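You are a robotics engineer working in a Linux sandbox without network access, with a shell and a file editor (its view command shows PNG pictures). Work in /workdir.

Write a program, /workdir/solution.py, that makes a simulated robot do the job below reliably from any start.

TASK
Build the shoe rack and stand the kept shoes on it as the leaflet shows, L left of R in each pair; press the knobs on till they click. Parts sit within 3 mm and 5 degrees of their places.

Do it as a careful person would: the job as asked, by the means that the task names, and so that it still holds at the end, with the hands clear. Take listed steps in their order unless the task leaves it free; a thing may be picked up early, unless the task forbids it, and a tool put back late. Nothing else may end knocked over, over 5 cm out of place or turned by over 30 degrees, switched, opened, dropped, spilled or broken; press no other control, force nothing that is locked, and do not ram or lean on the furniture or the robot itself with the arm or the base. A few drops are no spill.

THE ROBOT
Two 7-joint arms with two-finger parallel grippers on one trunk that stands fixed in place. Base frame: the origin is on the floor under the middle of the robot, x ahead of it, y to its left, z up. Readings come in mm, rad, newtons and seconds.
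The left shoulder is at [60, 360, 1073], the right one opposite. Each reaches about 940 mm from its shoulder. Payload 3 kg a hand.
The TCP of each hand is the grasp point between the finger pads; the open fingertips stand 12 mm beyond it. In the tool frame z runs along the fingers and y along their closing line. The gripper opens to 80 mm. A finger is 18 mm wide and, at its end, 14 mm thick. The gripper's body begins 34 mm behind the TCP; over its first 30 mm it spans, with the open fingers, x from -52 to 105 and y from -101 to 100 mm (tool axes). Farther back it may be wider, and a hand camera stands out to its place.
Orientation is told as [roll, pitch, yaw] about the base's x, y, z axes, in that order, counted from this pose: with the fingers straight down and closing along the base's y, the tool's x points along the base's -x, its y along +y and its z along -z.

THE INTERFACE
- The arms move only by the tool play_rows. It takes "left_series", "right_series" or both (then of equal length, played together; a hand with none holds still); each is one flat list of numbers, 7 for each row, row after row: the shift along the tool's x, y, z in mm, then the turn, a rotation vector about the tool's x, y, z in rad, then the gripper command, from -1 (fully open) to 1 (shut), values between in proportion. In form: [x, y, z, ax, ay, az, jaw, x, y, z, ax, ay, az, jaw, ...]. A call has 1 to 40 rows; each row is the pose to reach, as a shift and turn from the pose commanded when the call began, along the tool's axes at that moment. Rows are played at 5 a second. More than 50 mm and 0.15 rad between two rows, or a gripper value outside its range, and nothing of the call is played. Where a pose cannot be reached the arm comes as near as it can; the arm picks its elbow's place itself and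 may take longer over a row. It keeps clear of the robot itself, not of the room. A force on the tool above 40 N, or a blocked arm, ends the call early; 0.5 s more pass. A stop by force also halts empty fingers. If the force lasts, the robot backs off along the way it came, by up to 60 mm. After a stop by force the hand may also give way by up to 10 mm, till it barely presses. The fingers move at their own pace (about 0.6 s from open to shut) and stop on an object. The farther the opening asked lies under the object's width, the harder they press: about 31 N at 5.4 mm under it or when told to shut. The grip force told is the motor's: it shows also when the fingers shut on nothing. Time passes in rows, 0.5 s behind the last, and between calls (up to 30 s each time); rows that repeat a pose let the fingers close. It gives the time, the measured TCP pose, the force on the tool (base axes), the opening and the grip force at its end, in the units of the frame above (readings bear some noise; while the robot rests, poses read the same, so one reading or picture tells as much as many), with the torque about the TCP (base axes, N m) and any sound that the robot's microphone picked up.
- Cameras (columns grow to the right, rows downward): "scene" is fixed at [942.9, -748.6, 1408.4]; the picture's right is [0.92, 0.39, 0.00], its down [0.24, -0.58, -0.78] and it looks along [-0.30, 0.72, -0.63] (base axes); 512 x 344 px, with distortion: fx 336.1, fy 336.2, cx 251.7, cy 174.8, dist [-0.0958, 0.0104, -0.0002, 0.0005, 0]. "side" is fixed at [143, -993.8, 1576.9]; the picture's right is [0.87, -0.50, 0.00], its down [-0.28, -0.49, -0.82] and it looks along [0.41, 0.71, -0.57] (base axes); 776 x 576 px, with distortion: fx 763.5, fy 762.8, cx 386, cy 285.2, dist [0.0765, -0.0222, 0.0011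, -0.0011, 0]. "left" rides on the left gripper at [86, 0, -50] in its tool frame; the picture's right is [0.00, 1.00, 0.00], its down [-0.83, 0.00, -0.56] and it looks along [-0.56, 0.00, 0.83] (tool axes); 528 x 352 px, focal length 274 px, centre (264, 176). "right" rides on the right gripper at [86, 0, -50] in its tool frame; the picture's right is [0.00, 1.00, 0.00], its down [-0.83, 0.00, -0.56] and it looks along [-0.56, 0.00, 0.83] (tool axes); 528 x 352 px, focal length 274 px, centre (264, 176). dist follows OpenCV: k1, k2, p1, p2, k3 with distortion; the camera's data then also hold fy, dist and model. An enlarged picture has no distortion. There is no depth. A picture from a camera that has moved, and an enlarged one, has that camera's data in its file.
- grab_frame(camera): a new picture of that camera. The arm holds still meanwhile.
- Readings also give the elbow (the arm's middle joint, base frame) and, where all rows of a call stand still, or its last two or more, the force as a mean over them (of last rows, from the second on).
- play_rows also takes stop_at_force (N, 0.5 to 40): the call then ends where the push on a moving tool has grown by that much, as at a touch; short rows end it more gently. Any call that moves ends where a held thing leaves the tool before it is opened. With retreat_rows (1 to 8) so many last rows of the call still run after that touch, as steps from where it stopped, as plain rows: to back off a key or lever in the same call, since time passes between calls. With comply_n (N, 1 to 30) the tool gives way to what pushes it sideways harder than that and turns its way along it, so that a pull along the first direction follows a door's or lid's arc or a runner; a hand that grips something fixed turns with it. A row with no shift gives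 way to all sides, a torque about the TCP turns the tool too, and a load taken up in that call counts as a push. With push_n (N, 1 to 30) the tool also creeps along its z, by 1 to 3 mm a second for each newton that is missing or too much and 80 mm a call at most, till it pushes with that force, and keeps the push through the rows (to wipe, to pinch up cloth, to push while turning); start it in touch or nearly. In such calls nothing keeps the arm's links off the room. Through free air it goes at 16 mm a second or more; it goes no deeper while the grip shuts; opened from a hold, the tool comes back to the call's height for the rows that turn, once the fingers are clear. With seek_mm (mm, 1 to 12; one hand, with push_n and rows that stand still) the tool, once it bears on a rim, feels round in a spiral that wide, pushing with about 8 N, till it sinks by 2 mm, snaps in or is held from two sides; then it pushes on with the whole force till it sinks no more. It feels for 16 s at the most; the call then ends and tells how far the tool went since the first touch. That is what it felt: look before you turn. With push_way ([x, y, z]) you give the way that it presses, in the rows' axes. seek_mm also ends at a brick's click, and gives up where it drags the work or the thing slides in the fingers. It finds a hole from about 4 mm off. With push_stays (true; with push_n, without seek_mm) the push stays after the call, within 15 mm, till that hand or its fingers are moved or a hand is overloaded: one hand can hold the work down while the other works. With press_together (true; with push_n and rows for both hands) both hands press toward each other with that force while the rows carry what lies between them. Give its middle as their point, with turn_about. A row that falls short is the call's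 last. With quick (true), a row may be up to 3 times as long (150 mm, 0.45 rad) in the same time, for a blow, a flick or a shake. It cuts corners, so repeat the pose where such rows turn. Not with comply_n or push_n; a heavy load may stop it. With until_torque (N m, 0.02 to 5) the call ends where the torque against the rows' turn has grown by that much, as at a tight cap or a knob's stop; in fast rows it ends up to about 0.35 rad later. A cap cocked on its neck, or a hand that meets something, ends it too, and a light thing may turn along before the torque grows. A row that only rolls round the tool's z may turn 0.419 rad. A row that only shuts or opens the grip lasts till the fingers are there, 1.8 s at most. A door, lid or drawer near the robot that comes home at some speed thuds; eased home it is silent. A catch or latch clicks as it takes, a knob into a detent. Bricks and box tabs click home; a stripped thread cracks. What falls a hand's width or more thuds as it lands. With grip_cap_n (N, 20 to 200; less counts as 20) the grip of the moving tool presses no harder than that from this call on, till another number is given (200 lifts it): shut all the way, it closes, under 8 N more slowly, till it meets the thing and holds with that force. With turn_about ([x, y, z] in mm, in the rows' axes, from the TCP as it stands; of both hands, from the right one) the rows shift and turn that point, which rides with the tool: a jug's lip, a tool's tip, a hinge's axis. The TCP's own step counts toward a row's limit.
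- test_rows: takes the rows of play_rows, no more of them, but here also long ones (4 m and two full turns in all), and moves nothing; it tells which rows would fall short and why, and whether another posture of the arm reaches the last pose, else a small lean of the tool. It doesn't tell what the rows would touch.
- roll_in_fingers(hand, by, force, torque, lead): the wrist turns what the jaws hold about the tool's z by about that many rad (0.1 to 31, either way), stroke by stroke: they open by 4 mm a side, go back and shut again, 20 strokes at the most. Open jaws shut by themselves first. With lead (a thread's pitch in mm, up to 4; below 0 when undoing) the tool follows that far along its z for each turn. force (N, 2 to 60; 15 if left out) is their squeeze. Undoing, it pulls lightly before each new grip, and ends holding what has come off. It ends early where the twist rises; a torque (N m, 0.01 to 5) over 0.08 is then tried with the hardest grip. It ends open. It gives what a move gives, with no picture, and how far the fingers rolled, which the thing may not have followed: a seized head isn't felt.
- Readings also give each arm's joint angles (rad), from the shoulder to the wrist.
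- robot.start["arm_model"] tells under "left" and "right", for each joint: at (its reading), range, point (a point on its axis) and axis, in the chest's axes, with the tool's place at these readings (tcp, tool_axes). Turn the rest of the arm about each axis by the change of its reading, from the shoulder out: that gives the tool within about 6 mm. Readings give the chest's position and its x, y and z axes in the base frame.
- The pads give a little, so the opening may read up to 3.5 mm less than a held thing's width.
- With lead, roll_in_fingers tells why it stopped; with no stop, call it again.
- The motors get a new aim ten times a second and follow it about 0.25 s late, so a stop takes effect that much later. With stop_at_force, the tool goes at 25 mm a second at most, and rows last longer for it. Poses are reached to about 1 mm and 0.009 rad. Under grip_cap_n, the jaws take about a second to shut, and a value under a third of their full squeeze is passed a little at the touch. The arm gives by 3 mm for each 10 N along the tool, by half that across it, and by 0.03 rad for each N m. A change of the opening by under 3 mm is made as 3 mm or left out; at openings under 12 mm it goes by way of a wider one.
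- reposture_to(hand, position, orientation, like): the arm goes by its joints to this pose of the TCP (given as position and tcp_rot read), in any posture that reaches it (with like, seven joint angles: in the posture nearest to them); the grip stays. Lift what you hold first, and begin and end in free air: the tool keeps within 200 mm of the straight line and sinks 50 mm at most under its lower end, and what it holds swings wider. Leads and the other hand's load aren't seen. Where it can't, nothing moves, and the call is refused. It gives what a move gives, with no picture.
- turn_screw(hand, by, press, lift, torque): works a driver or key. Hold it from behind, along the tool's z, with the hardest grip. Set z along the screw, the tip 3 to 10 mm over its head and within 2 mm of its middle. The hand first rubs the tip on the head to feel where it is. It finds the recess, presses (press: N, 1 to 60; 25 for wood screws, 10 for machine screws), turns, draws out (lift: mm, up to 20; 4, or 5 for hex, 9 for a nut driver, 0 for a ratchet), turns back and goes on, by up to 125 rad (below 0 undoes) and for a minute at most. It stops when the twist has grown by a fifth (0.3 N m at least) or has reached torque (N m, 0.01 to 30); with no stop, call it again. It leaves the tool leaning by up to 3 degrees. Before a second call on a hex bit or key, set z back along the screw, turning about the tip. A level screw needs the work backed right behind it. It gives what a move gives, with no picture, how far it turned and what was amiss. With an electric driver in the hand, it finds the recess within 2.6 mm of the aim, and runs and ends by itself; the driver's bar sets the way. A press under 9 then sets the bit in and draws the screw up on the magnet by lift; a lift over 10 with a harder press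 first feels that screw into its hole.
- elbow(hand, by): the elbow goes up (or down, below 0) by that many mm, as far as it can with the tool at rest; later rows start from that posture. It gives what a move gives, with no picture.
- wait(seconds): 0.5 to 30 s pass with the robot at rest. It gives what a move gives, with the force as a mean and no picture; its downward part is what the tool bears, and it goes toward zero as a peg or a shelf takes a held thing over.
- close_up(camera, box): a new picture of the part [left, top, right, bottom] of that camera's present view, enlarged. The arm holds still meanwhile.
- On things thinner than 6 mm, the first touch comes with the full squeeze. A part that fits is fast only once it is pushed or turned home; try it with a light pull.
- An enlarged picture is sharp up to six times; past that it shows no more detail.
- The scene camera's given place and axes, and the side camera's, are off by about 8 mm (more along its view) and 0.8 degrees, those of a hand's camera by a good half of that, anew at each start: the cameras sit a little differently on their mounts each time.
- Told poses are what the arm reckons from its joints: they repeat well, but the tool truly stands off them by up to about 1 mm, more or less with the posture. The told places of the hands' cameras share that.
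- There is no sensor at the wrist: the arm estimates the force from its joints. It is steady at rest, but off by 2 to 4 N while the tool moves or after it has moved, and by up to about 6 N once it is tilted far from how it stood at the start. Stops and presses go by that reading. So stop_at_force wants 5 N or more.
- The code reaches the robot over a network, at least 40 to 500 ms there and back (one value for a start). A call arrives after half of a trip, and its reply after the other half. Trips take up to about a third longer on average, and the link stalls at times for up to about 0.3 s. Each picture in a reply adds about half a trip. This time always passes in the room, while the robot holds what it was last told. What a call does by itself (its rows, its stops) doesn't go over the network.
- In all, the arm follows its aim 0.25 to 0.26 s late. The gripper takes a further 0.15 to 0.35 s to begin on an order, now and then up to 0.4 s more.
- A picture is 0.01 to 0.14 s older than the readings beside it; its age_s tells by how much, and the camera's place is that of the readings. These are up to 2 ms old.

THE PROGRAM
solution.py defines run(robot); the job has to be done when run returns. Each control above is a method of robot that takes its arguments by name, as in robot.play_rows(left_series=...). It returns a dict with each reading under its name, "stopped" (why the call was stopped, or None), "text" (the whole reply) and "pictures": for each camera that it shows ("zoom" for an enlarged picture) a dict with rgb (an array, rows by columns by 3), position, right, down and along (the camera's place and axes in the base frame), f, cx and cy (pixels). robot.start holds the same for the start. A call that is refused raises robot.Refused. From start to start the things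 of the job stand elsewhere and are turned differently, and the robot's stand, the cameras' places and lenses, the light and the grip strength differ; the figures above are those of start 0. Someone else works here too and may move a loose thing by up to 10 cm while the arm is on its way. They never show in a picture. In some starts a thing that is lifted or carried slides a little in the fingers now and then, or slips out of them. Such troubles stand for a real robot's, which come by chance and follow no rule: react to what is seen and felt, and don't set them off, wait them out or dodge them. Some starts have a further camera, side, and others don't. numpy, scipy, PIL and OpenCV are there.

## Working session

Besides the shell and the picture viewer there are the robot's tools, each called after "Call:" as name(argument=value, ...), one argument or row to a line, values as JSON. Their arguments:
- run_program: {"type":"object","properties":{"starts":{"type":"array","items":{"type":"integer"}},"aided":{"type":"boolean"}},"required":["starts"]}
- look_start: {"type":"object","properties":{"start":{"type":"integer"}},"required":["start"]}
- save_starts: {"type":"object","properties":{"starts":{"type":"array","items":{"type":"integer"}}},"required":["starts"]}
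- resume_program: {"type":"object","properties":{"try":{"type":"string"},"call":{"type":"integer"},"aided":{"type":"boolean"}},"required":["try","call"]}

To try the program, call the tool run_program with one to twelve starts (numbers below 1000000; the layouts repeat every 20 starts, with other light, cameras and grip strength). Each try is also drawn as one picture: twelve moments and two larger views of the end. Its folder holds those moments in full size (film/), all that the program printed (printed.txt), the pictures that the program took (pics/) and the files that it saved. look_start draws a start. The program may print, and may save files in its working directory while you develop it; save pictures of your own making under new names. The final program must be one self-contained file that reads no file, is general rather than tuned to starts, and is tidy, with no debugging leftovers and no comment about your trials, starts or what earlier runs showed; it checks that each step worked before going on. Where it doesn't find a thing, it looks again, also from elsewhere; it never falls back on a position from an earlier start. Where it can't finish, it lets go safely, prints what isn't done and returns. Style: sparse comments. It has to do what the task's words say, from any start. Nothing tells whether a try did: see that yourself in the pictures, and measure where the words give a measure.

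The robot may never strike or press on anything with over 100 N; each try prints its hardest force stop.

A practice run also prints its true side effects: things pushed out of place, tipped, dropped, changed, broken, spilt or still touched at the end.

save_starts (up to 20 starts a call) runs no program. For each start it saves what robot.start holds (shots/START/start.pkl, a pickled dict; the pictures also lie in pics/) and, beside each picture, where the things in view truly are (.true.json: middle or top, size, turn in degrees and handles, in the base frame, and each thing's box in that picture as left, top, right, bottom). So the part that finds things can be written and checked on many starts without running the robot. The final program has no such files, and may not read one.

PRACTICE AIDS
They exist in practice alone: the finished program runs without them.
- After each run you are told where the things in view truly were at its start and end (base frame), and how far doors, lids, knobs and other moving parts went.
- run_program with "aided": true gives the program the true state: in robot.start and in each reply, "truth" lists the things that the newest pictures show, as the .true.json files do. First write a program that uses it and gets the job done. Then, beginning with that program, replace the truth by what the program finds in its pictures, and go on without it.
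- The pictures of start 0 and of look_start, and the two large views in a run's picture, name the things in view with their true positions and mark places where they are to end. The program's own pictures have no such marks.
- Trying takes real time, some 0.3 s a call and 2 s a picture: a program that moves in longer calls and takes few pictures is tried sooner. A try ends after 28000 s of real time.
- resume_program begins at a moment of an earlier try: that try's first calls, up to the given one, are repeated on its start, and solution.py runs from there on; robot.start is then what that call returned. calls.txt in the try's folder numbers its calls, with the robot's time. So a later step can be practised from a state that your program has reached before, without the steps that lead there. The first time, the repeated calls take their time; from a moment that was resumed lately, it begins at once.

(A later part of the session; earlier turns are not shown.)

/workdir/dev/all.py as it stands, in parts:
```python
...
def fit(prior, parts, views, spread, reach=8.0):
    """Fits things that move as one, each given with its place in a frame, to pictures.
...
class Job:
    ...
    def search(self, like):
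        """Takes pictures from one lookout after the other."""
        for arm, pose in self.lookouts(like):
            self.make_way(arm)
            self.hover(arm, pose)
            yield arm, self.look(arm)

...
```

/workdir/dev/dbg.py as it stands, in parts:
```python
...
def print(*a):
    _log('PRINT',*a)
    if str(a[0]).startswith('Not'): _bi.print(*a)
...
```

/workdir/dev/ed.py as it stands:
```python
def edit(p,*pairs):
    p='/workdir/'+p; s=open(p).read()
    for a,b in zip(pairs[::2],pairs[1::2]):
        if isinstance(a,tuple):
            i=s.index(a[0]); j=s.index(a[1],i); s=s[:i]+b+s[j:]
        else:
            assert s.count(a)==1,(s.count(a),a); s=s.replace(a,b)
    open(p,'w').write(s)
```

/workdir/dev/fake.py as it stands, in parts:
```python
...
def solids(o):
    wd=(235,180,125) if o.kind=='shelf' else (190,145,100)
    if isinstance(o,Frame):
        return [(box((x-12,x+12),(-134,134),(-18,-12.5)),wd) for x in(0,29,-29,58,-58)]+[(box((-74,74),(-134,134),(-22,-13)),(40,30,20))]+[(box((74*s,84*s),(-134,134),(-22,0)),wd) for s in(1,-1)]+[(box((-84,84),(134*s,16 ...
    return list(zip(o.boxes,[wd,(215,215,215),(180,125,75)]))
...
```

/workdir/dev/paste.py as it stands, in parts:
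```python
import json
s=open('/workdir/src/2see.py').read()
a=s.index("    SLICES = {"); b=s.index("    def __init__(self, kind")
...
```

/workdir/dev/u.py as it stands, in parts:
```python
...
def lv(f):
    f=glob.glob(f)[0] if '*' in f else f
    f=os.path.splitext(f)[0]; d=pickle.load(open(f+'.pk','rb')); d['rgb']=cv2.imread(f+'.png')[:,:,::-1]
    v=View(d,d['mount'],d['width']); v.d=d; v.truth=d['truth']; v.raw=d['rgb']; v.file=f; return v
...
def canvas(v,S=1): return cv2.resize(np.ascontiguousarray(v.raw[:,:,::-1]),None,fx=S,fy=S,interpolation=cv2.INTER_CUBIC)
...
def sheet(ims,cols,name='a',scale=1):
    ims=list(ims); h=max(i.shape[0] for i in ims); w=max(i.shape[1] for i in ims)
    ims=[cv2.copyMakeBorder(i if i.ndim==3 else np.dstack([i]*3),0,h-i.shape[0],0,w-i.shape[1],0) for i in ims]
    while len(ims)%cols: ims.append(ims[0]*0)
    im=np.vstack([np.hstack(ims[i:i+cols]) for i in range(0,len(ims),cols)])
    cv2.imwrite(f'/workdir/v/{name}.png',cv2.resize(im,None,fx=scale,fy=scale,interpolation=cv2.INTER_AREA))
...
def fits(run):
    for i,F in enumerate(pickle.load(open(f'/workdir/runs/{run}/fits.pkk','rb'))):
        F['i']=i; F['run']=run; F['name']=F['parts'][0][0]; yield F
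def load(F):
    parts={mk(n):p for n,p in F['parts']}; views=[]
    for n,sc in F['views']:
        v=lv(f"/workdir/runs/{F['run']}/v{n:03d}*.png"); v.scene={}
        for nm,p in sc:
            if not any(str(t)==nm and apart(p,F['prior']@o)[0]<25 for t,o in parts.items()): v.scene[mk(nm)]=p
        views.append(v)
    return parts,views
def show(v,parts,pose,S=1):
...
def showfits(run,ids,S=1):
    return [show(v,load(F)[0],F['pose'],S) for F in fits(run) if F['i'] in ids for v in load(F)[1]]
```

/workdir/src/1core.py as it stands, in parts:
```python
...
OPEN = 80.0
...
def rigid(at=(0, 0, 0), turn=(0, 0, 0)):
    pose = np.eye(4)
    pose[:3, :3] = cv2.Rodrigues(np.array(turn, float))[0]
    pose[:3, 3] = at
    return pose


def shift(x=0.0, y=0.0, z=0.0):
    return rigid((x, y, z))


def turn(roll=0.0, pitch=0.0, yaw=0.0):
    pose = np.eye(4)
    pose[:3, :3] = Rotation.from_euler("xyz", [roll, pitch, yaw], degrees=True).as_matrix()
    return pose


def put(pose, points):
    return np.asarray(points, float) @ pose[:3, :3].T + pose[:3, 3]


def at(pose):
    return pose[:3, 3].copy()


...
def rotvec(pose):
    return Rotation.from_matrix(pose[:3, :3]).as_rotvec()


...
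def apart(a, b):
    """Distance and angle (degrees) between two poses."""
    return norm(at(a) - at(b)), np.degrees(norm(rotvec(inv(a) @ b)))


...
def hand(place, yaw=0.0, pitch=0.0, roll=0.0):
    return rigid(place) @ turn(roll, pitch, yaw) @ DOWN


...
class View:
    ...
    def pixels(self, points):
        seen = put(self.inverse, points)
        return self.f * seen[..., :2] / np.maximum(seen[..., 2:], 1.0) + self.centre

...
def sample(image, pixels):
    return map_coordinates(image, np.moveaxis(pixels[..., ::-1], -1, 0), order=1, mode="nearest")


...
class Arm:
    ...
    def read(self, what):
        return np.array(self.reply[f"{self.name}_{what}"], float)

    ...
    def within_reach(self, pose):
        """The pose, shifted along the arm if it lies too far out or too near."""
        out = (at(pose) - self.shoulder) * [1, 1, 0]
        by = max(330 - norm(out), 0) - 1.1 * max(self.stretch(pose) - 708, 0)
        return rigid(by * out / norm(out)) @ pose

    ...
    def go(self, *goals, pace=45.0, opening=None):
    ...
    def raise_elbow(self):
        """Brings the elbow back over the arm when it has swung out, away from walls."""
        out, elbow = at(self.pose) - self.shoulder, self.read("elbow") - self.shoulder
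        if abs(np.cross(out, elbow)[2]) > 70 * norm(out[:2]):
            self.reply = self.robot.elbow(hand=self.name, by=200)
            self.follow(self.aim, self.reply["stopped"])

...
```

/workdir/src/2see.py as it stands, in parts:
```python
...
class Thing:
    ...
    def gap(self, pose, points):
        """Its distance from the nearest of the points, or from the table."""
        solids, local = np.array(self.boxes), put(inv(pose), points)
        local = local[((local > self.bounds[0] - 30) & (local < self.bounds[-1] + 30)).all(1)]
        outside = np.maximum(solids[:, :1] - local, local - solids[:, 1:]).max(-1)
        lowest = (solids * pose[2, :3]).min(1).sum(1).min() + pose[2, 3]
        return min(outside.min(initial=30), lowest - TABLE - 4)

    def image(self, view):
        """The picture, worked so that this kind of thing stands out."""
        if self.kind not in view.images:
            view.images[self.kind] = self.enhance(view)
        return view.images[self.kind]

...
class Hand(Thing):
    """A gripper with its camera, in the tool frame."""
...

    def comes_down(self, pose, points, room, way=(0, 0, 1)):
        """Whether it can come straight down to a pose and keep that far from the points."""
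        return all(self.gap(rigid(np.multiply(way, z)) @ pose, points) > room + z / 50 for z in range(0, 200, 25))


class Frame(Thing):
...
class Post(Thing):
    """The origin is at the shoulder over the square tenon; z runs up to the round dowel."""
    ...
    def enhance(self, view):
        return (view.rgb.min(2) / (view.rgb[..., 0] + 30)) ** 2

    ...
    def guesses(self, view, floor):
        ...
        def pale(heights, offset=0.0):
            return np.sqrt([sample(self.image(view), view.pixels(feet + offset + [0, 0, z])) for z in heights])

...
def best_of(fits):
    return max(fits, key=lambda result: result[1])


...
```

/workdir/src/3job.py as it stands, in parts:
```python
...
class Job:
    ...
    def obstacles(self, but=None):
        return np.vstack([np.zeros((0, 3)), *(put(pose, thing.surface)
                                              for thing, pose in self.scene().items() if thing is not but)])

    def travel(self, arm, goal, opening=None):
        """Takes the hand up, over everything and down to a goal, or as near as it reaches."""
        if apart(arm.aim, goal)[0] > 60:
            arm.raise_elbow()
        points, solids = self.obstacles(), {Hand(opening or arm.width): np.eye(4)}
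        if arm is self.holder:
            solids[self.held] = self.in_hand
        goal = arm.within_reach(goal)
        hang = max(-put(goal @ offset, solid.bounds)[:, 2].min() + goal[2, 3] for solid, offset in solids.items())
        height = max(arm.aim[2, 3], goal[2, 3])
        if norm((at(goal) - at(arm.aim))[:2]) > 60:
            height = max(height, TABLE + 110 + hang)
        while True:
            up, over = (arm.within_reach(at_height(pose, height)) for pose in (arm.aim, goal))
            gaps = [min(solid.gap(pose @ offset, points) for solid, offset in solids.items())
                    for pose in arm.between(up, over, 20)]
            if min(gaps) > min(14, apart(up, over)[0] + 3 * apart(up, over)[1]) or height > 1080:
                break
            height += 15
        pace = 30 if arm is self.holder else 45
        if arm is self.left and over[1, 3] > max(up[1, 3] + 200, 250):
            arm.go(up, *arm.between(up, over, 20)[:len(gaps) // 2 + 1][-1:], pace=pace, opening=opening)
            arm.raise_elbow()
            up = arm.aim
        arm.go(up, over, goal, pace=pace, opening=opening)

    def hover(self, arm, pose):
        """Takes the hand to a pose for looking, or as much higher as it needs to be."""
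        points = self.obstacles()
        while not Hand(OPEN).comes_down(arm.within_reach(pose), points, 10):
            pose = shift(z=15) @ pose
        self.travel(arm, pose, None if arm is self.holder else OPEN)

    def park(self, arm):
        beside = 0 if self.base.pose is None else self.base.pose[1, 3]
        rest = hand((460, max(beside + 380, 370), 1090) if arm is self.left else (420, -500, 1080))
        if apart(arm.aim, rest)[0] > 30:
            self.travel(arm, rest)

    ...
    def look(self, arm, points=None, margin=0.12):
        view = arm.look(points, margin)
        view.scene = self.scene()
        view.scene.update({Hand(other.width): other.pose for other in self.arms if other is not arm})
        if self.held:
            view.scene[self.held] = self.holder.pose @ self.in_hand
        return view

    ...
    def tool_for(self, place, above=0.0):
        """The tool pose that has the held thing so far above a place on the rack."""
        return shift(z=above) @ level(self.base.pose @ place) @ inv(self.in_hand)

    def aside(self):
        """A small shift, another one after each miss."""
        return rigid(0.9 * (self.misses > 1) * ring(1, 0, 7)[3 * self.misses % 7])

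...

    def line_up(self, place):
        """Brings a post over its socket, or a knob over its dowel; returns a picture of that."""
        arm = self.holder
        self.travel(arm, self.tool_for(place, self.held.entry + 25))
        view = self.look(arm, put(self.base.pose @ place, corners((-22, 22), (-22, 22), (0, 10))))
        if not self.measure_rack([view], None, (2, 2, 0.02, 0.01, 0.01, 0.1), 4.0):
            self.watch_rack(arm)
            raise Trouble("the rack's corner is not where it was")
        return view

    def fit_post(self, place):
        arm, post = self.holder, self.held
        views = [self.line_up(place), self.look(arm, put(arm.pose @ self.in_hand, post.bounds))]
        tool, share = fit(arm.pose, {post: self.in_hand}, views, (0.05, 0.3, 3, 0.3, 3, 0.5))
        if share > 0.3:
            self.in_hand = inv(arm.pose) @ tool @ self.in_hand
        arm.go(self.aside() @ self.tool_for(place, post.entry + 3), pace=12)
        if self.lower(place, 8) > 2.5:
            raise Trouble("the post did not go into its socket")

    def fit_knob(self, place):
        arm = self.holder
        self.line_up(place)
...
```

```bash
cd /workdir/dev; python -c "
from u import *
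a=showfits('021_start49',[73,75]); b=[canvas(lv('/workdir/runs/021_start51/v%03d*png'%n)) for n in (48,49)]
sheet(a+b,2)
for n in (37,39,41,43,45):
  v=lv('/workdir/runs/021_start49/v%03d*png'%n); print([ (t['centre'],t['tilt'],t['yaw']) for t in v.truth if 'post' in t['name'] and t['centre'][2]>840], at(v.tool))
v=lv('/workdir/runs/021_start51/v048*png'); print([ (t['centre'],t['tilt'],t['yaw']) for t in v.truth if 'post' in t['name'] and t['centre'][2]>840], at(v.tool))
"
```

```text
[([757.0, -95.0, 875.0], 0, -96.0)] [758.04 -94.95 920.61]
[([757.0, -93.0, 877.0], 3, -96.0)] [757.19 -95.24 922.6 ]
[([757.0, -93.0, 875.0], 3, -96.0)] [756.84 -95.27 921.74]
[([756.0, -94.0, 877.0], 3, -96.0)] [756.92 -96.18 923.32]
[([756.0, -94.0, 877.0], 4, -96.0)] [756.75 -96.25 923.79]
[([539.0, -196.0, 851.0], 1, -95.0)] [ 540.42 -198.53  925.21]
```

View /workdir/v/a.png

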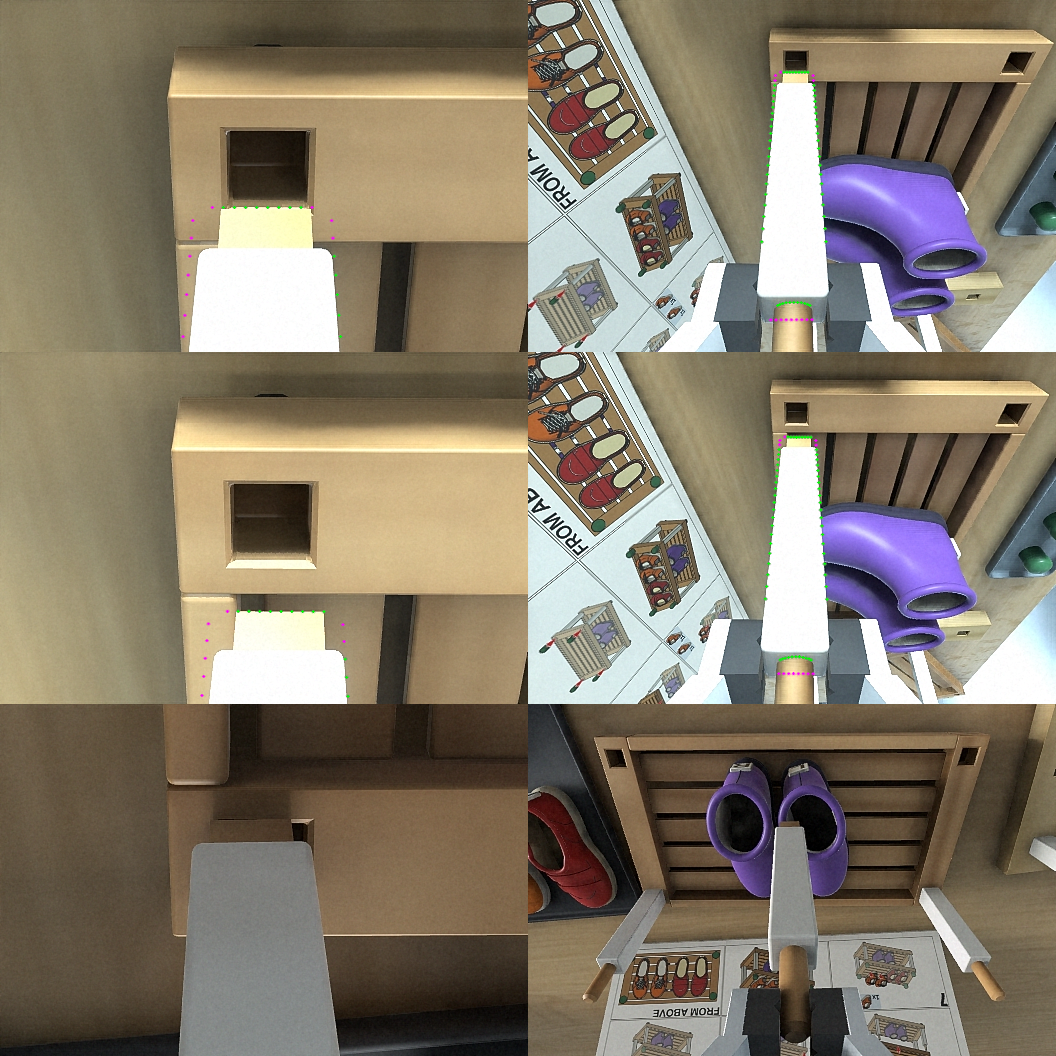

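```bash
cd /workdir; cat > dev/ev.py <<'E'
import sys,glob,re
for d in sorted(glob.glob(f'/workdir/runs/{sys.argv[1]}_*')):
    L=open(d+'/log.txt').read().split('\n'); o=[]; last=''; takes=[]
    for l in L:
        m=re.search(r'take (.*?) \[',l) if ' fit' in l else None
        if m: last=m[1]
        if 'take-jaws' in l: takes.append(last[:2].strip()+(last[-1] if last[-2]==' ' else ''))
        m=re.search(r'(fit_post post|measure_shelf shelf|inspect [a-z ]* [LR]) \[.*?\] s(\S+) \[(.*?)\] \[(.*?)\]',l)
        if m:
            v=[float(x) for x in (m[3]+' '+m[4]).split()]
            if max(map(abs,v))>2.3 and float(m[2])>(.8 if 'shelf' in m[1] else 0): o.append(f"{l.split()[0]}:{m[1].split(' ',1)[1]}{[round(x) for x in v]}".replace(', ',','))
    print(d.split('start')[-1],len(takes),' '.join(o[:6]))
E
python dev/ev.py 021; dev/lg 021_start47 290 312 | grep -v "tumbled" | head -14; dev/lg 021_start58 400 418 | grep -v tumbled | head -8; dev/lg 021_start43 18 27 | tail -8
```

```text
40 20 325:strap shoe L[2,6,0,0,0,4] 344:strap shoe L[4,0,0,0,0,-2] 380:strap shoe R[2,3,0,0,0,4] 400:strap shoe R[3,1,0,0,0,1] 452:trainer L[1,-1,0,0,0,-3]
42 20 320:strap shoe L[4,-2,0,0,0,-3] 373:strap shoe R[3,1,0,0,0,2] 413:trainer L[1,2,0,0,0,1]
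43 16 
44 15 179:shelf[1,-2,-8,4,-2,0] 179:shelf[1,-1,-8,6,-2,0] 183:shelf[1,0,4,-1,-1,0]
47 18 179:shelf[0,0,3,0,0,0] 406:trainer R[2,2,0,0,0,3]
49 3 92:post[0,0,1,0,3,0]
51 5 114:post[0,0,6,1,0,0]
52 18 373:strap shoe R[2,2,0,0,0,3]
55 15 179:shelf[1,-4,2,0,0,0]
56 16 315:strap shoe R[3,-2,0,0,0,-1]
58 19 185:shelf[1,12,2,2,-1,0] 319:strap shoe R[1,-5,0,0,0,-5] 370:trainer L[0,-2,0,0,0,-3]
59 15 
 291 take-feel right [503.2, -269.3, 782.9] [-0. -7. 3.] F [0.5, 1.8, -0.6] w 53.0 0.0 t698 el [245 -326 1339]
 292 take-jaws right [503.2, -269.3, 782.9] [-0. -7. 3.] F [0.5, 2.0, -0.8] w 37.9 31.9 t700 el [245 -326 1339]
 293 take-go right [503.7, -269.1, 809.9] [-0. -7. 3.] F [-0.5, -1.9, -1.7] w 0.0 21.5 stopped in row 4 (right hand): the held thing left the tool; the commanded pose is 
 293 PRINT Trouble: stopped in row 4 (right hand): the held thing left the tool; the commanded pose is now the measured one
 294 recover-jaws right [503.7, -269.1, 809.9] [-0. -7. 3.] F [-1.0, -1.7, -1.8] w 0.0 21.7 t704 el [222 -331 1355]
 298 fit177 find-forget_moved strap shoe R [93] s0.91 [-0.5 0.5 -0.] [0. -0. -1.1] err [1. 3.2] z -0.4 yaw -0.7 tilt 0.0/0
 302 fit200 find-forget_moved trainer L [93] s0.86 [0.8 -0.3 0.1] [-0. -0. 0.4] err [1.2 0.] z 0.2 yaw -0.2 tilt 0.0/0
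 302 fit201 find-forget_moved trainer R [93] s0.92 [1.3 -0.3 0.] [-0. -0. -0.4] err [1.7 2.1] z 0.6 yaw -0.0 tilt 0.0/0
 304 fit202 attempt-take strap shoe L [96] s0.72 [-1. -2.3 2.5] [-2.3 0.8 2.2] err [-0.6 -0.6] z 2.9 yaw -0.7 tilt 7.0/0
 304 fit203 attempt-take strap shoe R [96] s0.65 [-0.7 -1.8 3.4] [-2.1 -0.2 0.8] err [-0.7 -0.4] z 3.8 yaw -2.3 tilt 7.2/0
 304 fit204 attempt-take strap shoe L [96] s0.73 [-0.1 0. 0.1] [-0. 0. 0.1] err [-0.7 -0.5] z 3.0 yaw -0.6 tilt 6.9/0
 306 fit205 attempt-take strap shoe L [96, 97] s0.85 [0.3 -1.1 -0.4] [-5.5 0.2 -0.] err [-0.3 0.6] z 2.3 yaw -0.7 tilt 1.5/0
 306 fit206 attempt-take strap shoe R [96, 97] s0.70 [0.8 -0.9 0.1] [-5.5 -0.6 -1.9] err [-0.1 0.6] z 2.9 yaw -2.7 tilt 1.5/0
 306 fit207 attempt-take strap shoe L [97] s0.86 [0.2 0.1 0.] [-0. 0. 0.] err [-0. 0.6] z 2.3 yaw -0.7 tilt 1.5/0
 400 take-feel right [550.6, -211.6, 786.7] [-0. 0. 2.] F [1.2, 0.9, -1.0] w 52.0 0.1 t952 el [262 -301 1322]
 401 take-jaws right [550.4, -211.5, 786.9] [0. 0. 2.] F [0.6, 0.0, -1.8] w 35.8 28.7 t954 el [262 -301 1323]
 402 take-go right [549.9, -211.4, 816.3] [0. -0. 2.] F [1.9, -0.1, -1.4] w 0.0 20.6 stopped in row 5 (right hand): the held thing left the tool; the commanded pose is no
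 402 PRINT Trouble: stopped in row 5 (right hand): the held thing left the tool; the commanded pose is now the measured one
 403 recover-jaws right [550.0, -211.4, 816.5] [0. 0. 2.] F [1.6, 0.3, -1.2] w 0.0 20.4 t958 el [241 -307 1339]
 412 fit298 attempt-take trainer L [125] s0.64 [0. -2.1 -0.] [0. 0. -0.4] err [-0.8 -1.9] z 0.6 yaw -0.0 tilt 0.0/0
 412 fit299 attempt-take trainer R [125] s0.92 [0.2 -0.2 -0.] [-0. -0. 0.2] err [-0.7 0.1] z 0.6 yaw 0.6 tilt 0.0/0
 412 fit300 attempt-take trainer R [125] s0.91 [-0.1 0. 0.] [-0. -0. -0.1] err [-0.8 0.1] z 0.6 yaw 0.6 tilt 0.0/0
 26 fit14 rack [14] s0.68 [-0.2 0.5 -0.4] [-0.1 0.2 -0.] err [-2. -18.9] z -0.6 yaw -0.5 tilt 0.2/0
 27 fit15 spot_rack-identify base [15] s0.97 [2.8 5.7 -0.7] [0.1 0.1 0.1] err [-1. 0.3] z -0.9 yaw -0.4 tilt 0.2/0
 27 fit16 spot_rack-identify base [15] s0.51 [2.9 0. -1.3] [-0. 0. 0.1] err [27.8 -6.6] z -1.5 yaw -0.4 tilt 0.0/0
 27 fit17 spot_rack-identify base [15] s0.63 [3.7 0. -3.3] [0. -0. 0.1] err [-29.3 -4.1] z -3.6 yaw -0.4 tilt 0.1/0
 27 fit18 spot_rack-identify base [15] s0.97 [0. 0. -0.] [0.1 0.1 -0.] err [-1. 0.3] z -0.9 yaw -0.4 tilt 0.2/0
 27 fit19 rack [15] s0.97 [0. -0. -0.7] [0.1 0.2 0.] err [-1. 0.3] z -0.9 yaw -0.4 tilt 0.2/0
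 27 fit20 prepare-align_camera base [14] s0.96 [-0. -0.1 0.1] [0.1 0.1 0.] err [-1. 0.2] z -0.8 yaw -0.3 tilt 0.3/0
 27 PRINT Trouble: the base was not seen in one place from all sides
```

```bash
cd /workdir; grep -l "left the tool" runs/*/*.txt; grep -h -B1 "left the tool" runs/01[5-8]*/{log,printed}.txt 2>/dev/null | cut -c1-170 | head -24; grep -E "^13[01] " runs/021_start51/joints.txt | cut -c1-200; head -c 600 runs/021_start51/calls.txt; sed -n 129,132p runs/021_start51/calls.txt | cut -c1-200
```

```text
runs/014_start1/log.txt
runs/014_start1/printed.txt
runs/015_start33/log.txt
runs/015_start33/printed.txt
runs/016_start34/log.txt
runs/017_start1/log.txt
runs/017_start34/log.txt
runs/018_start1/log.txt
runs/018_start34/log.txt
runs/021_start47/joints.txt
runs/021_start47/log.txt
runs/021_start58/joints.txt
runs/021_start58/log.txt
  53 fit6 take-measure_held shelf [27] s0.98 [-0.  -0.1  0.1] [ 0.   0.2 -0.2] err [-0.7 -0.9] z -1.7 yaw 0.5 tilt 0.2/0
  54 take-go left [704.8, 432.6, 792.5] [0. 0. 4.] F [0.0, 0.1, -0.5] w 0.0 31.9 stopped in row 6 (left hand): the held thing left the tool; the commanded pose is now the
  54 PRINT stopped in row 6 (left hand): the held thing left the tool; the commanded pose is now the measured one
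--
  64 fit9 take-measure_held shelf [30] s0.98 [ 0.  -0.2 -0.1] [-0.   0.2 -0.3] err [-1.6 -0.5] z -1.9 yaw 0.4 tilt 0.2/0
  65 take-go left [706.0, 432.7, 790.9] [ 0. -0.  4.] F [-0.8, 0.0, -0.5] w 0.0 29.5 stopped in row 6 (left hand): the held thing left the tool; the commanded pose is now
--
   6 jaws left [475.5, 441.5, 762.0] [  0.   0. -87.] F [-0.1, -0.3, -0.1] w 9.9 33.9   t18
  10  left [474.6, 441.5, 787.1] [  0.   0. -87.] F [-0.7, 0.9, -1.8] w 0.0 26.5 stopped in row 4 (left hand): the held thing left the tool; the commanded pose is now the
--
  33 jaws left [474.9, 441.8, 762.3] [  0.   0. -87.] F [-0.2, -0.3, -0.1] w 9.9 33.8   t61
  41  left [475.7, 442.1, 785.1] [  0.  -0. -87.] F [2.3, 0.7, 0.6] w 0.0 26.2 stopped in row 7 (left hand): the held thing left the tool; the commanded pose is now the  
--
 138 jaws left [674.8, 425.8, 764.2] [-0.  0. 34.] F [-0.5, -0.5, 3.2] w 9.9 37.1   t276
 140  left [674.7, 425.6, 937.3] [ 0. -0. 34.] F [1.2, -0.1, 0.9] w 0.0 28.4 stopped in row 9 (left hand): the held thing left the tool; the commanded pose is now the   t
--
 160 jaws left [709.5, 397.8, 761.5] [ 0. -0. 38.] F [0.2, 1.6, 1.4] w 9.9 36.9   t314
 161  left [709.9, 397.8, 791.9] [ 0.  0. 38.] F [1.1, -0.5, 1.8] w 0.0 28.6 stopped in row 5 (left hand): the held thing left the tool; the commanded pose is now the   t
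--
 112 jaws left [475.2, 441.2, 763.1] [ -0.  -0. -87.] F [-0.6, 0.4, 0.0] w 9.9 34.8   t260
 117  left [474.9, 440.6, 858.3] [  0.  -0. -87.] F [1.7, -0.2, 0.3] w 0.0 26.2 stopped in row 6 (left hand): the held thing left the tool; the commanded pose is now the 
--
 176 jaws left [475.8, 442.9, 764.1] [ -0.  -0. -89.] F [1.2, 0.0, 0.2] w 9.9 34.1   t401
 180  left [476.0, 442.9, 955.0] [ -0.  -0. -89.] F [2.0, -0.8, 0.3] w 0.0 26.8 stopped in row 9 (left hand): the held thing left the tool; the commanded pose is now the 
130 play_ left [588 188 898] [  0   0 -88] [ 206  277 1353] [ 40  16 -22 125  10  39 -77] left joints allow a turn about the tool's z of: [2.443, -4.014]
131 play_ left [ 540 -197  925] [  0   0 -95] [ 222  137 1249] [ 57  42 -10  77   8  60 -50] left joints allow a turn about the tool's z of: [2.967, -3.142]
1 2.5 s play_rows
2 2.8 s grab_frame
3 3.6 s close_up
4 4.0 s close_up
5 6.5 s play_rows
6 6.8 s close_up
7 9.4 s play_rows
8 12.3 s play_rows
9 12.5 s grab_frame
10 13.4 s close_up
11 13.8 s close_up
12 16.6 s play_rows
13 16.9 s close_up
14 19.6 s play_rows
15 20.0 s grab_frame
16 21.0 s close_up
17 21.7 s close_up
18 25.5 s play_rows
19 28.7 s play_rows
20 29.0 s grab_frame
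21 34.9 s play_rows
22 37.2 s play_rows
23 37.5 s close_up
24 42.9 s play_rows
25 44.9 s play_rows
26 45.2 s close_up
27 49.0 s play_rows
28 49.3 s close_up
29 54.0 s play_rows
30 56.8 s play_rows
31 62.4 s play_rows
32 129 307.6 s play_rows
130 309.6 s play_rows
131 316.6 s play_rows
132 316.9 s close_up
```

```bash
cd /workdir/dev; export OMP_NUM_THREADS=1; cat > t14.py <<'E'
from u import *
import time
for run in sorted(os.listdir('../runs')):
    if not run.startswith(('021','019','020_start6','020_start14')): continue
    o=[]
    for F in fits(run):
        if 'fit_post' not in F['who'] or F['name']!='post': continue
        parts,views=load(F); R=[]
        (post,ih),=parts.items()
        for z,p in itertools.product((0,4,8),(0,2,-2,4,-4)):
            pr=shift(z=-z)@F['prior']@turn(pitch=p)
            t,s=fit(pr,parts,views,(0.05,0.3,2,0.3,2,0.5),2.0); d=inv(F['prior'])@t
            R.append((s,at(d)[2],np.degrees(rotvec(d))[1]))
        b=max(R); w=max([r for r in R if abs(r[1]-b[1])>2 or abs(r[2]-b[2])>.7]+[(0,0,0)])
        o.append(f'{R[0][0]:.2f}|{b[0]:.2f},{b[1]:.0f},{b[2]:.1f}|{w[0]:.2f}')
        if len(o)>4: break
    print(run[9:],*o)
E
timeout 550 python t14.py
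```

```text
1 0.81|0.93,3,-0.2|0.87 0.93|0.93,0,0.2|0.87 0.81|0.93,0,-2.7|0.83 0.94|0.94,1,-0.3|0.85 0.94|0.94,0,-0.2|0.87
13 0.78|0.78,0,-0.1|0.75 0.93|0.93,1,-0.2|0.86 0.93|0.93,1,-0.2|0.88 0.93|0.93,0,-0.0|0.88
14 0.93|0.93,1,-0.4|0.87 0.94|0.94,1,-0.1|0.85 0.93|0.93,0,-0.3|0.87 0.94|0.94,1,-0.3|0.88
18 0.94|0.94,1,-0.2|0.83 0.94|0.94,1,-0.3|0.86 0.94|0.94,1,-0.2|0.81 0.94|0.94,0,-0.3|0.87
6 0.94|0.94,1,-0.4|0.82 0.94|0.94,1,-0.5|0.85 0.94|0.94,-1,-0.6|0.83 0.94|0.94,-0,-0.1|0.86
14 0.93|0.93,0,-0.3|0.90 0.94|0.94,1,0.1|0.86 0.93|0.93,0,-0.1|0.87 0.94|0.94,1,-0.0|0.86
6 0.94|0.94,1,-0.4|0.82 0.94|0.94,1,-0.1|0.82 0.94|0.94,1,-0.3|0.81 0.94|0.94,1,-0.3|0.85
40 0.72|0.85,1,-0.8|0.84 0.68|0.72,2,-1.4|0.70 0.87|0.88,-1,0.2|0.87 0.88|0.88,0,-0.4|0.84
42 0.81|0.81,-1,-0.6|0.78 0.85|0.85,0,0.1|0.79 0.91|0.91,0,-0.1|0.84 0.93|0.93,0,0.0|0.87
43 0.93|0.93,1,-0.2|0.87 0.94|0.94,0,-0.1|0.86 0.94|0.94,-0,-0.2|0.85 0.94|0.94,0,-0.3|0.86
44 0.90|0.90,-0,-0.2|0.88 0.93|0.93,0,-0.5|0.88 0.93|0.93,1,-0.3|0.72 0.93|0.93,1,-0.3|0.88
47 0.91|0.93,-0,-0.3|0.88 0.93|0.93,0,-0.2|0.86 0.90|0.90,0,-0.1|0.84 0.93|0.93,0,-0.2|0.88
49 0.92|0.93,0,-0.3|0.85 0.77|0.91,-0,-3.4|0.86 0.81|0.91,1,-2.9|0.87 0.79|0.90,-0,-3.0|0.79 0.80|0.88,0,-3.3|0.80
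51 0.93|0.93,0,-0.1|0.83 0.89|0.93,7,-0.2|0.78
52 0.92|0.92,-0,0.0|0.88 0.92|0.92,1,0.1|0.88 0.93|0.93,0,-0.1|0.84 0.93|0.93,0,0.0|0.77 0.93|0.93,0,-0.1|0.88
55 0.93|0.93,1,-0.1|0.89 0.92|0.92,1,-0.2|0.81 0.93|0.93,1,-0.2|0.83 0.93|0.94,0,-0.2|0.87
56 0.92|0.92,-0,-0.5|0.84 0.93|0.93,1,-0.1|0.85 0.94|0.94,1,-0.2|0.81 0.93|0.93,1,-0.2|0.81
58 0.94|0.94,0,-0.2|0.83 0.94|0.94,0,-0.2|0.86 0.92|0.92,0,-0.0|0.82 0.93|0.93,0,-0.3|0.88
59 0.87|0.87,0,-0.3|0.83 0.86|0.86,0,0.1|0.84 0.74|0.74,1,0.3|0.69 0.60|0.60,2,-0.7|0.50 0.93|0.93,1,-0.5|0.87
```

```bash
cd /workdir/dev; export OMP_NUM_THREADS=1; cat > t15.py <<'E'
from u import *
ims=[]
for run in sorted(os.listdir('../runs')):
    if not run.startswith(('021','019')): continue
    o=[];n=0
    for F in fits(run):
        if 'fit_post' not in F['who'] or F['name']!='post': continue
        parts,views=load(F); (post,ih),=parts.items(); v=views[0]; P=F['prior']@ih
        def c(z,r):
            pts=[put(P,[r*np.cos(a),r*np.sin(a),z]) for a in np.arange(4)*np.pi/2]; p=min(pts,key=lambda p:norm(p-at(v.camera))); u=v.pixels(p).round().astype(int).clip(0,v.size-1); return v.rgb[u[1],u[0]]
        b,t=c(8,9),c(-12,6); o.append(f'{b.min()/(b[0]+10):.2f}/{t.min()/(t[0]+10):.2f}'); n+=1
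        if (run[9:],n) in(('40',1),('40',2),('59',3),('59',4),('13',1),('42',1)): ims.append(show(v,parts,F['prior']))
        if n>3: break
    print(run[9:],*o)
sheet(ims,3,scale=.7)
E
timeout 550 python t15.py
```

```text
1 0.96/0.58 0.96/0.57 0.58/0.66 0.93/0.49
13 0.86/0.40 0.91/0.45 0.91/0.46 0.93/0.51
14 0.87/0.47 0.92/0.47 0.93/0.47 0.93/0.51
18 0.90/0.45 0.93/0.46 0.91/0.46 0.93/0.50
6 0.76/0.37 0.79/0.40 0.74/0.36 0.79/0.41
40 0.94/0.50 0.78/0.35 0.84/0.43 0.77/0.39
42 0.93/0.48 0.83/0.39 0.83/0.42 0.87/0.47
43 0.94/0.50 0.83/0.41 0.82/0.42 0.85/0.48
44 0.95/0.50 0.86/0.43 0.88/0.45 0.90/0.49
47 0.86/0.44 0.77/0.38 0.76/0.38 0.78/0.43
49 0.96/0.75 0.90/0.62 0.87/0.62 0.91/0.62
51 0.96/0.51 0.94/0.51
52 0.90/0.42 0.90/0.43 0.94/0.48 0.93/0.47
55 0.95/0.53 0.91/0.43 0.89/0.45 0.92/0.51
56 0.87/0.43 0.91/0.44 0.88/0.44 0.92/0.50
58 0.86/0.43 0.89/0.47 0.87/0.45 0.90/0.49
59 0.87/0.45 0.85/0.44 0.82/0.38 0.81/0.41
```

View /workdir/v/a.png

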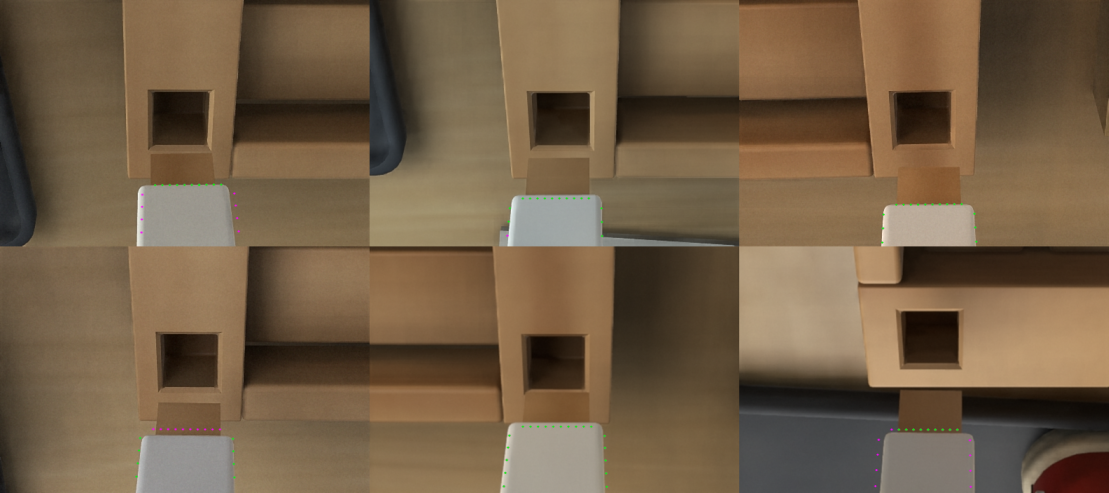

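```bash
cd /workdir/dev; export OMP_NUM_THREADS=1; cat > e3.py <<'E'
from ed import edit
edit('src/2see.py',
'''
    def comes_down(self, pose, points, room, way=(0, 0, 1)):
        """Whether it can come straight down to a pose and keep that far from the points."""
        return all(self.gap(rigid(np.multiply(way, z)) @ pose, points) > room + z / 50 for z in range(0, 200, 25))
''','',
'''    def image(self, view):''','''    def comes_down(self, pose, points, room, way=(0, 0, 1)):
        """Whether it can come straight down to a pose and keep that far from the points."""
        return all(self.gap(rigid(np.multiply(way, z)) @ pose, points) > room + z / 50 for z in range(0, 200, 25))

    def image(self, view):''',
'''(view.rgb[..., 0] + 30)) ** 2''','''(view.rgb[..., 0] + 15)) ** 4''',
'''            return np.sqrt([sample(self.image(view), view.pixels(feet + offset + [0, 0, z])) for z in heights])''',
'''            return sample(self.image(view), view.pixels([feet + offset + [0, 0, z] for z in heights])) ** 0.25''')
edit('src/3job.py',
('    def travel(self','        height = max(arm.aim'),'''    def moving_parts(self, arm, opening):
        """The hand and its load, with their places in the tool frame; the load may slide down."""
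        load = [(self.held, self.in_hand @ shift(z=z)) for z in (0, -20)] if arm is self.holder else []
        return [(Hand(opening or arm.width), np.eye(4)), *load]

    def travel(self, arm, goal, opening=None):
        """Takes the hand up, over everything and down to a goal, or as near as it reaches."""
        if apart(arm.aim, goal)[0] > 60:
            arm.raise_elbow()
        points, parts, goal = self.obstacles(), self.moving_parts(arm, opening), arm.within_reach(goal)
        hang = max(goal[2, 3] - put(goal @ offset, part.bounds)[:, 2].min() for part, offset in parts)
''',
'TABLE + 110 + hang','TABLE + 95 + hang',
'''solid.gap(pose @ offset, points) for solid, offset in solids.items())''','''part.gap(pose @ offset, points) for part, offset in parts)''',
('        points = self.obstacles()\n        while not Hand(OPEN)','    def park'),'''        opening = None if arm is self.holder else OPEN
        points, parts = self.obstacles(), self.moving_parts(arm, opening)
        while not all(part.comes_down(arm.within_reach(pose) @ offset, points, 10) for part, offset in parts):
            pose = shift(z=15) @ pose
        self.travel(arm, pose, opening)

''',
'''rigid(0.9 * (self.misses > 1) * ring''','''rigid((0.3 + 0.3 * self.misses) * (self.misses > 1) * ring''',
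'''    def line_up(self, place):''','''    def line_up(self, place, above):''',
'''self.tool_for(place, self.held.entry + 25))''','''self.tool_for(place, self.held.entry + above))''',
'''        self.line_up(place)
''','''        self.line_up(place, 25)
''',
('    def fit_post(self','        arm.go(self.aside() @ self.tool_for(place, post'),'''    def fit_post(self, place):
        arm, post, best = self.holder, self.held, (None, 0.0)
        views = [self.line_up(place, 40), self.look(arm, put(arm.pose @ self.in_hand, post.bounds))]
        for pitch, slide in itertools.product((0, 3, -3), (0, 4, 8) if arm.width > 13 else range(12, 40, 4)):
            slid = arm.pose @ turn(pitch=pitch) @ inv(self.grip.hold) @ shift(z=-slide)
            tool, share = fit(arm.pose, {post: inv(arm.pose) @ slid}, views, (0.3, 0.3, 2, 0.4, 1.5, 0.5), 3.0)
            best = best_of([best, (tool @ inv(arm.pose) @ slid, share - 0.01 * abs(pitch))])
            if share > 0.9:
                break
        if best[1] > 0.3:
            self.in_hand = inv(arm.pose) @ best[0]
''')
E
python e3.py; cat > t14.py <<'E'
from u import *
import time
for run in sorted(os.listdir('../runs')):
    if not run.startswith(('021','019')): continue
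    o=[];T=[]
    for F in fits(run):
        if F['name']!='post': continue
        parts,views=load(F)
        if 'take' in F['who'] or 'notice' in F['who']:
            p,s=fit(F['prior'],parts,views,F['spread'],*F['a']); T.append((F['share'],s,apart(p,F['pose'])[0]))
        if 'fit_post' not in F['who'] or len(o)>4: continue
        R=[];(post,ih),=parts.items()
        for p,z in itertools.product((0,3,-3),(0,4,8)):
            pr=shift(z=-z)@F['prior']@turn(pitch=p)
            t,s=fit(pr,parts,views,(0.3,0.3,2,0.4,1.5,0.5),3.0); d=inv(F['prior'])@t
            R.append((s-.01*abs(p),at(d)[2],np.degrees(rotvec(d))[1]))
            if s>.9: break
        b=max(R)
        o.append(f'{b[0]:.2f},{b[1]:.0f},{b[2]:.1f}')
    T=np.array(T); T=T[T[:,:2].max(1)>.65]
    print(run[9:],*o,'|',T[:,:2].min(0),T[:,:2].mean(0),T[:,2].max().round(1))
v=[lv('/workdir/runs/021_start51/v%03d*png'%n) for n in(48,49)]; T=v[0].tool
v[1].camera=v[0].camera; v[1].inverse=v[0].inverse; v[1].tool=T
for z in range(12,40,4):
    t,s=fit(T,{Post():inv(hand((0,0,107)))@shift(z=-z)},v,(0.3,0.3,2,0.4,1.5,0.5),3.0); d=inv(T)@t; print(z,round(s,2),at(d),np.degrees(rotvec(d)))
E
timeout 550 python t14.py
```

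```text
1 0.93,3,-0.3 0.93,0,0.1 0.93,0,-2.8 0.93,1,-0.3 0.94,0,-0.2 | [0.87 0.87] [0.93 0.93] 0.4
13 0.78,0,-0.1 0.93,1,-0.2 0.93,1,-0.3 0.93,0,-0.1 | [0.83 0.83] [0.92 0.92] 0.6
14 0.93,1,-0.5 0.94,1,-0.1 0.93,1,-0.4 0.94,1,-0.3 | [0.91 0.92] [0.93 0.94] 0.6
18 0.94,1,-0.4 0.94,1,-0.3 0.91,1,-0.4 0.94,0,-0.4 | [0.86 0.92] [0.92 0.93] 0.7
6 0.94,1,-0.5 0.93,1,-0.5 0.94,-0,-0.7 0.94,-0,-0.2 | [0.81 0.81] [0.9  0.88] 1.1
40 0.87,1,-0.8 0.74,2,-1.4 0.88,0,-0.1 0.88,0,-0.5 | [0.88 0.89] [0.92 0.92] 0.4
42 0.83,-1,-0.6 0.86,0,-0.1 0.87,0,-0.3 0.93,1,-0.1 | [0.92 0.92] [0.93 0.93] 0.5
43 0.93,1,-0.3 0.94,1,-0.2 0.84,0,-0.2 0.94,0,-0.3 | [0.92 0.91] [0.93 0.93] 0.5
44 0.90,0,-0.4 0.93,1,-0.4 0.93,1,-0.4 0.93,1,-0.3 | [0.92 0.91] [0.93 0.93] 0.4
47 0.91,0,-0.2 0.93,0,-0.2 0.86,0,-0.1 0.93,1,-0.2 | [0.92 0.91] [0.93 0.93] 0.5
49 0.92,1,-0.1 0.89,-0,-3.5 0.88,1,-3.1 0.88,-0,-3.1 0.87,0,-3.4 | [0.92 0.92] [0.94 0.93] 0.2
51 0.92,0,-0.2 0.93,7,-0.3 | [0.92 0.91] [0.93 0.93] 0.3
52 0.92,-0,-0.0 0.92,1,0.0 0.93,0,-0.1 0.93,0,-0.1 0.93,0,-0.1 | [0.91 0.92] [0.93 0.93] 0.3
55 0.93,1,-0.3 0.93,1,-0.2 0.93,1,-0.3 0.94,1,-0.2 | [0.91 0.91] [0.93 0.93] 0.4
56 0.93,0,-0.5 0.93,1,-0.2 0.94,1,-0.3 0.93,1,-0.3 | [0.91 0.91] [0.93 0.93] 0.4
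58 0.93,0,-0.2 0.94,0,-0.2 0.92,0,-0.2 0.93,0,-0.3 | [0.92 0.91] [0.93 0.93] 0.3
59 0.88,0,-0.3 0.87,0,0.0 0.76,1,0.2 0.57,1,-1.8 0.93,1,-0.5 | [0.8  0.86] [0.92 0.92] 0.4
12 0.7 [ 0.11  0.07 -1.69] [ 0.63  1.22 -0.  ]
16 0.7 [ 0.12  0.07 -0.93] [0.65 1.21 0.03]
20 0.78 [0.08 0.15 5.95] [ 0.72  1.73 -0.23]
24 0.86 [0.06 0.21 2.67] [ 0.72  1.63 -0.37]
28 0.95 [0.62 0.03 2.39] [ 0.64  0.73 -0.11]
32 0.95 [ 0.53  0.06 -1.55] [ 0.63  0.74 -0.1 ]
36 0.95 [ 0.46  0.1  -5.49] [ 0.63  0.74 -0.09]
```

```bash
cd /workdir; ls runs/021_start40 | grep -v "^v[0-9]"; ls runs/021_start40/film | head -40; cat dev/x18.py; cd dev;  OMP_NUM_THREADS=1 timeout 300 python fake.py 5 2>&1 | uniq | tail -5
```

```text
calls.txt
film
film.png
fits.pkk
joints.txt
log.txt
pics
printed.txt
solution.py
00_0s.png
01_40s.png
02_63s.png
03_111s.png
04_161s.png
05_233s.png
06_292s.png
07_407s.png
08_564s.png
09_740s.png
10_820s.png
11_946s.png

def _drops(robot):
    J=Job(robot); J.prepare(); a=J.right; rng=np.random.default_rng(int(at(a.pose).sum()*10)+int(J.base.pose[0,3]))
    B=level(J.base.pose); J.find(Shoe('boot',1)); S=[t for t in J.loose if isinstance(t,Shoe)]; home={t:at(t.pose) for t in S}
    for i,t in enumerate(sorted(S,key=lambda t:t.pose[1,3])):
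        try:
            p=J.plan(t,t.pose); J.take(t,p._replace(arm=a))
            o=[u for u in J.loose if isinstance(u,Shoe) and u is not t]
            spot=at(o[rng.integers(len(o))].pose)+[rng.uniform(-40,40),rng.choice([-35,-25]),0] if i<2 else put(B,[[rng.uniform(-40,40),-160+rng.uniform(-15,5),0],[-90,rng.uniform(-80,0),0],[0,100,0],[20,-20,0]][i-2])
            z=(60,60,130,130,170,110)[i]
            J.travel(a,moved_to(t.pose,[*spot[:2],TABLE+50+z])@inv(J.in_hand)); J.held=J.holder=None; J.loose.remove(t); a.jaws(a.width+6); _log('DROP',t,z,a.reply.get('heard'))
            a.go(at_height(a.aim,1060),opening=OPEN); v=J.look(a)
            c=min((x for x in v.truth if x['name'].endswith(t.kind)),key=lambda x:norm((x['centre']-spot)[:2]))
            _log('DROP',np.array(c['centre'])-[*spot[:2],740],c['tilt'],c['yaw'])
            for yaw in(-45,45): a.go(a.within_reach(overlook(np.array(c['centre']),yaw+a.bearing(c['centre']),980))); J.look(a,c['centre']+corners(*[(-65,65)]*2,[0]),0.05)
        except Exception as e:
            _log('DROP',t,repr(e)); J.recover()
_whole=_run
def _run(robot):
    y=[t for t in robot.start['truth'] if t['name'].endswith('base')][0]['centre'][0]
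    (_whole if y in(656,586,604) else _drops)(robot)
layout 5 errors 0 0 1 1 1 1 0 0 1 1 1 1 0 1 1 328 calls 97 pics 60 s
```

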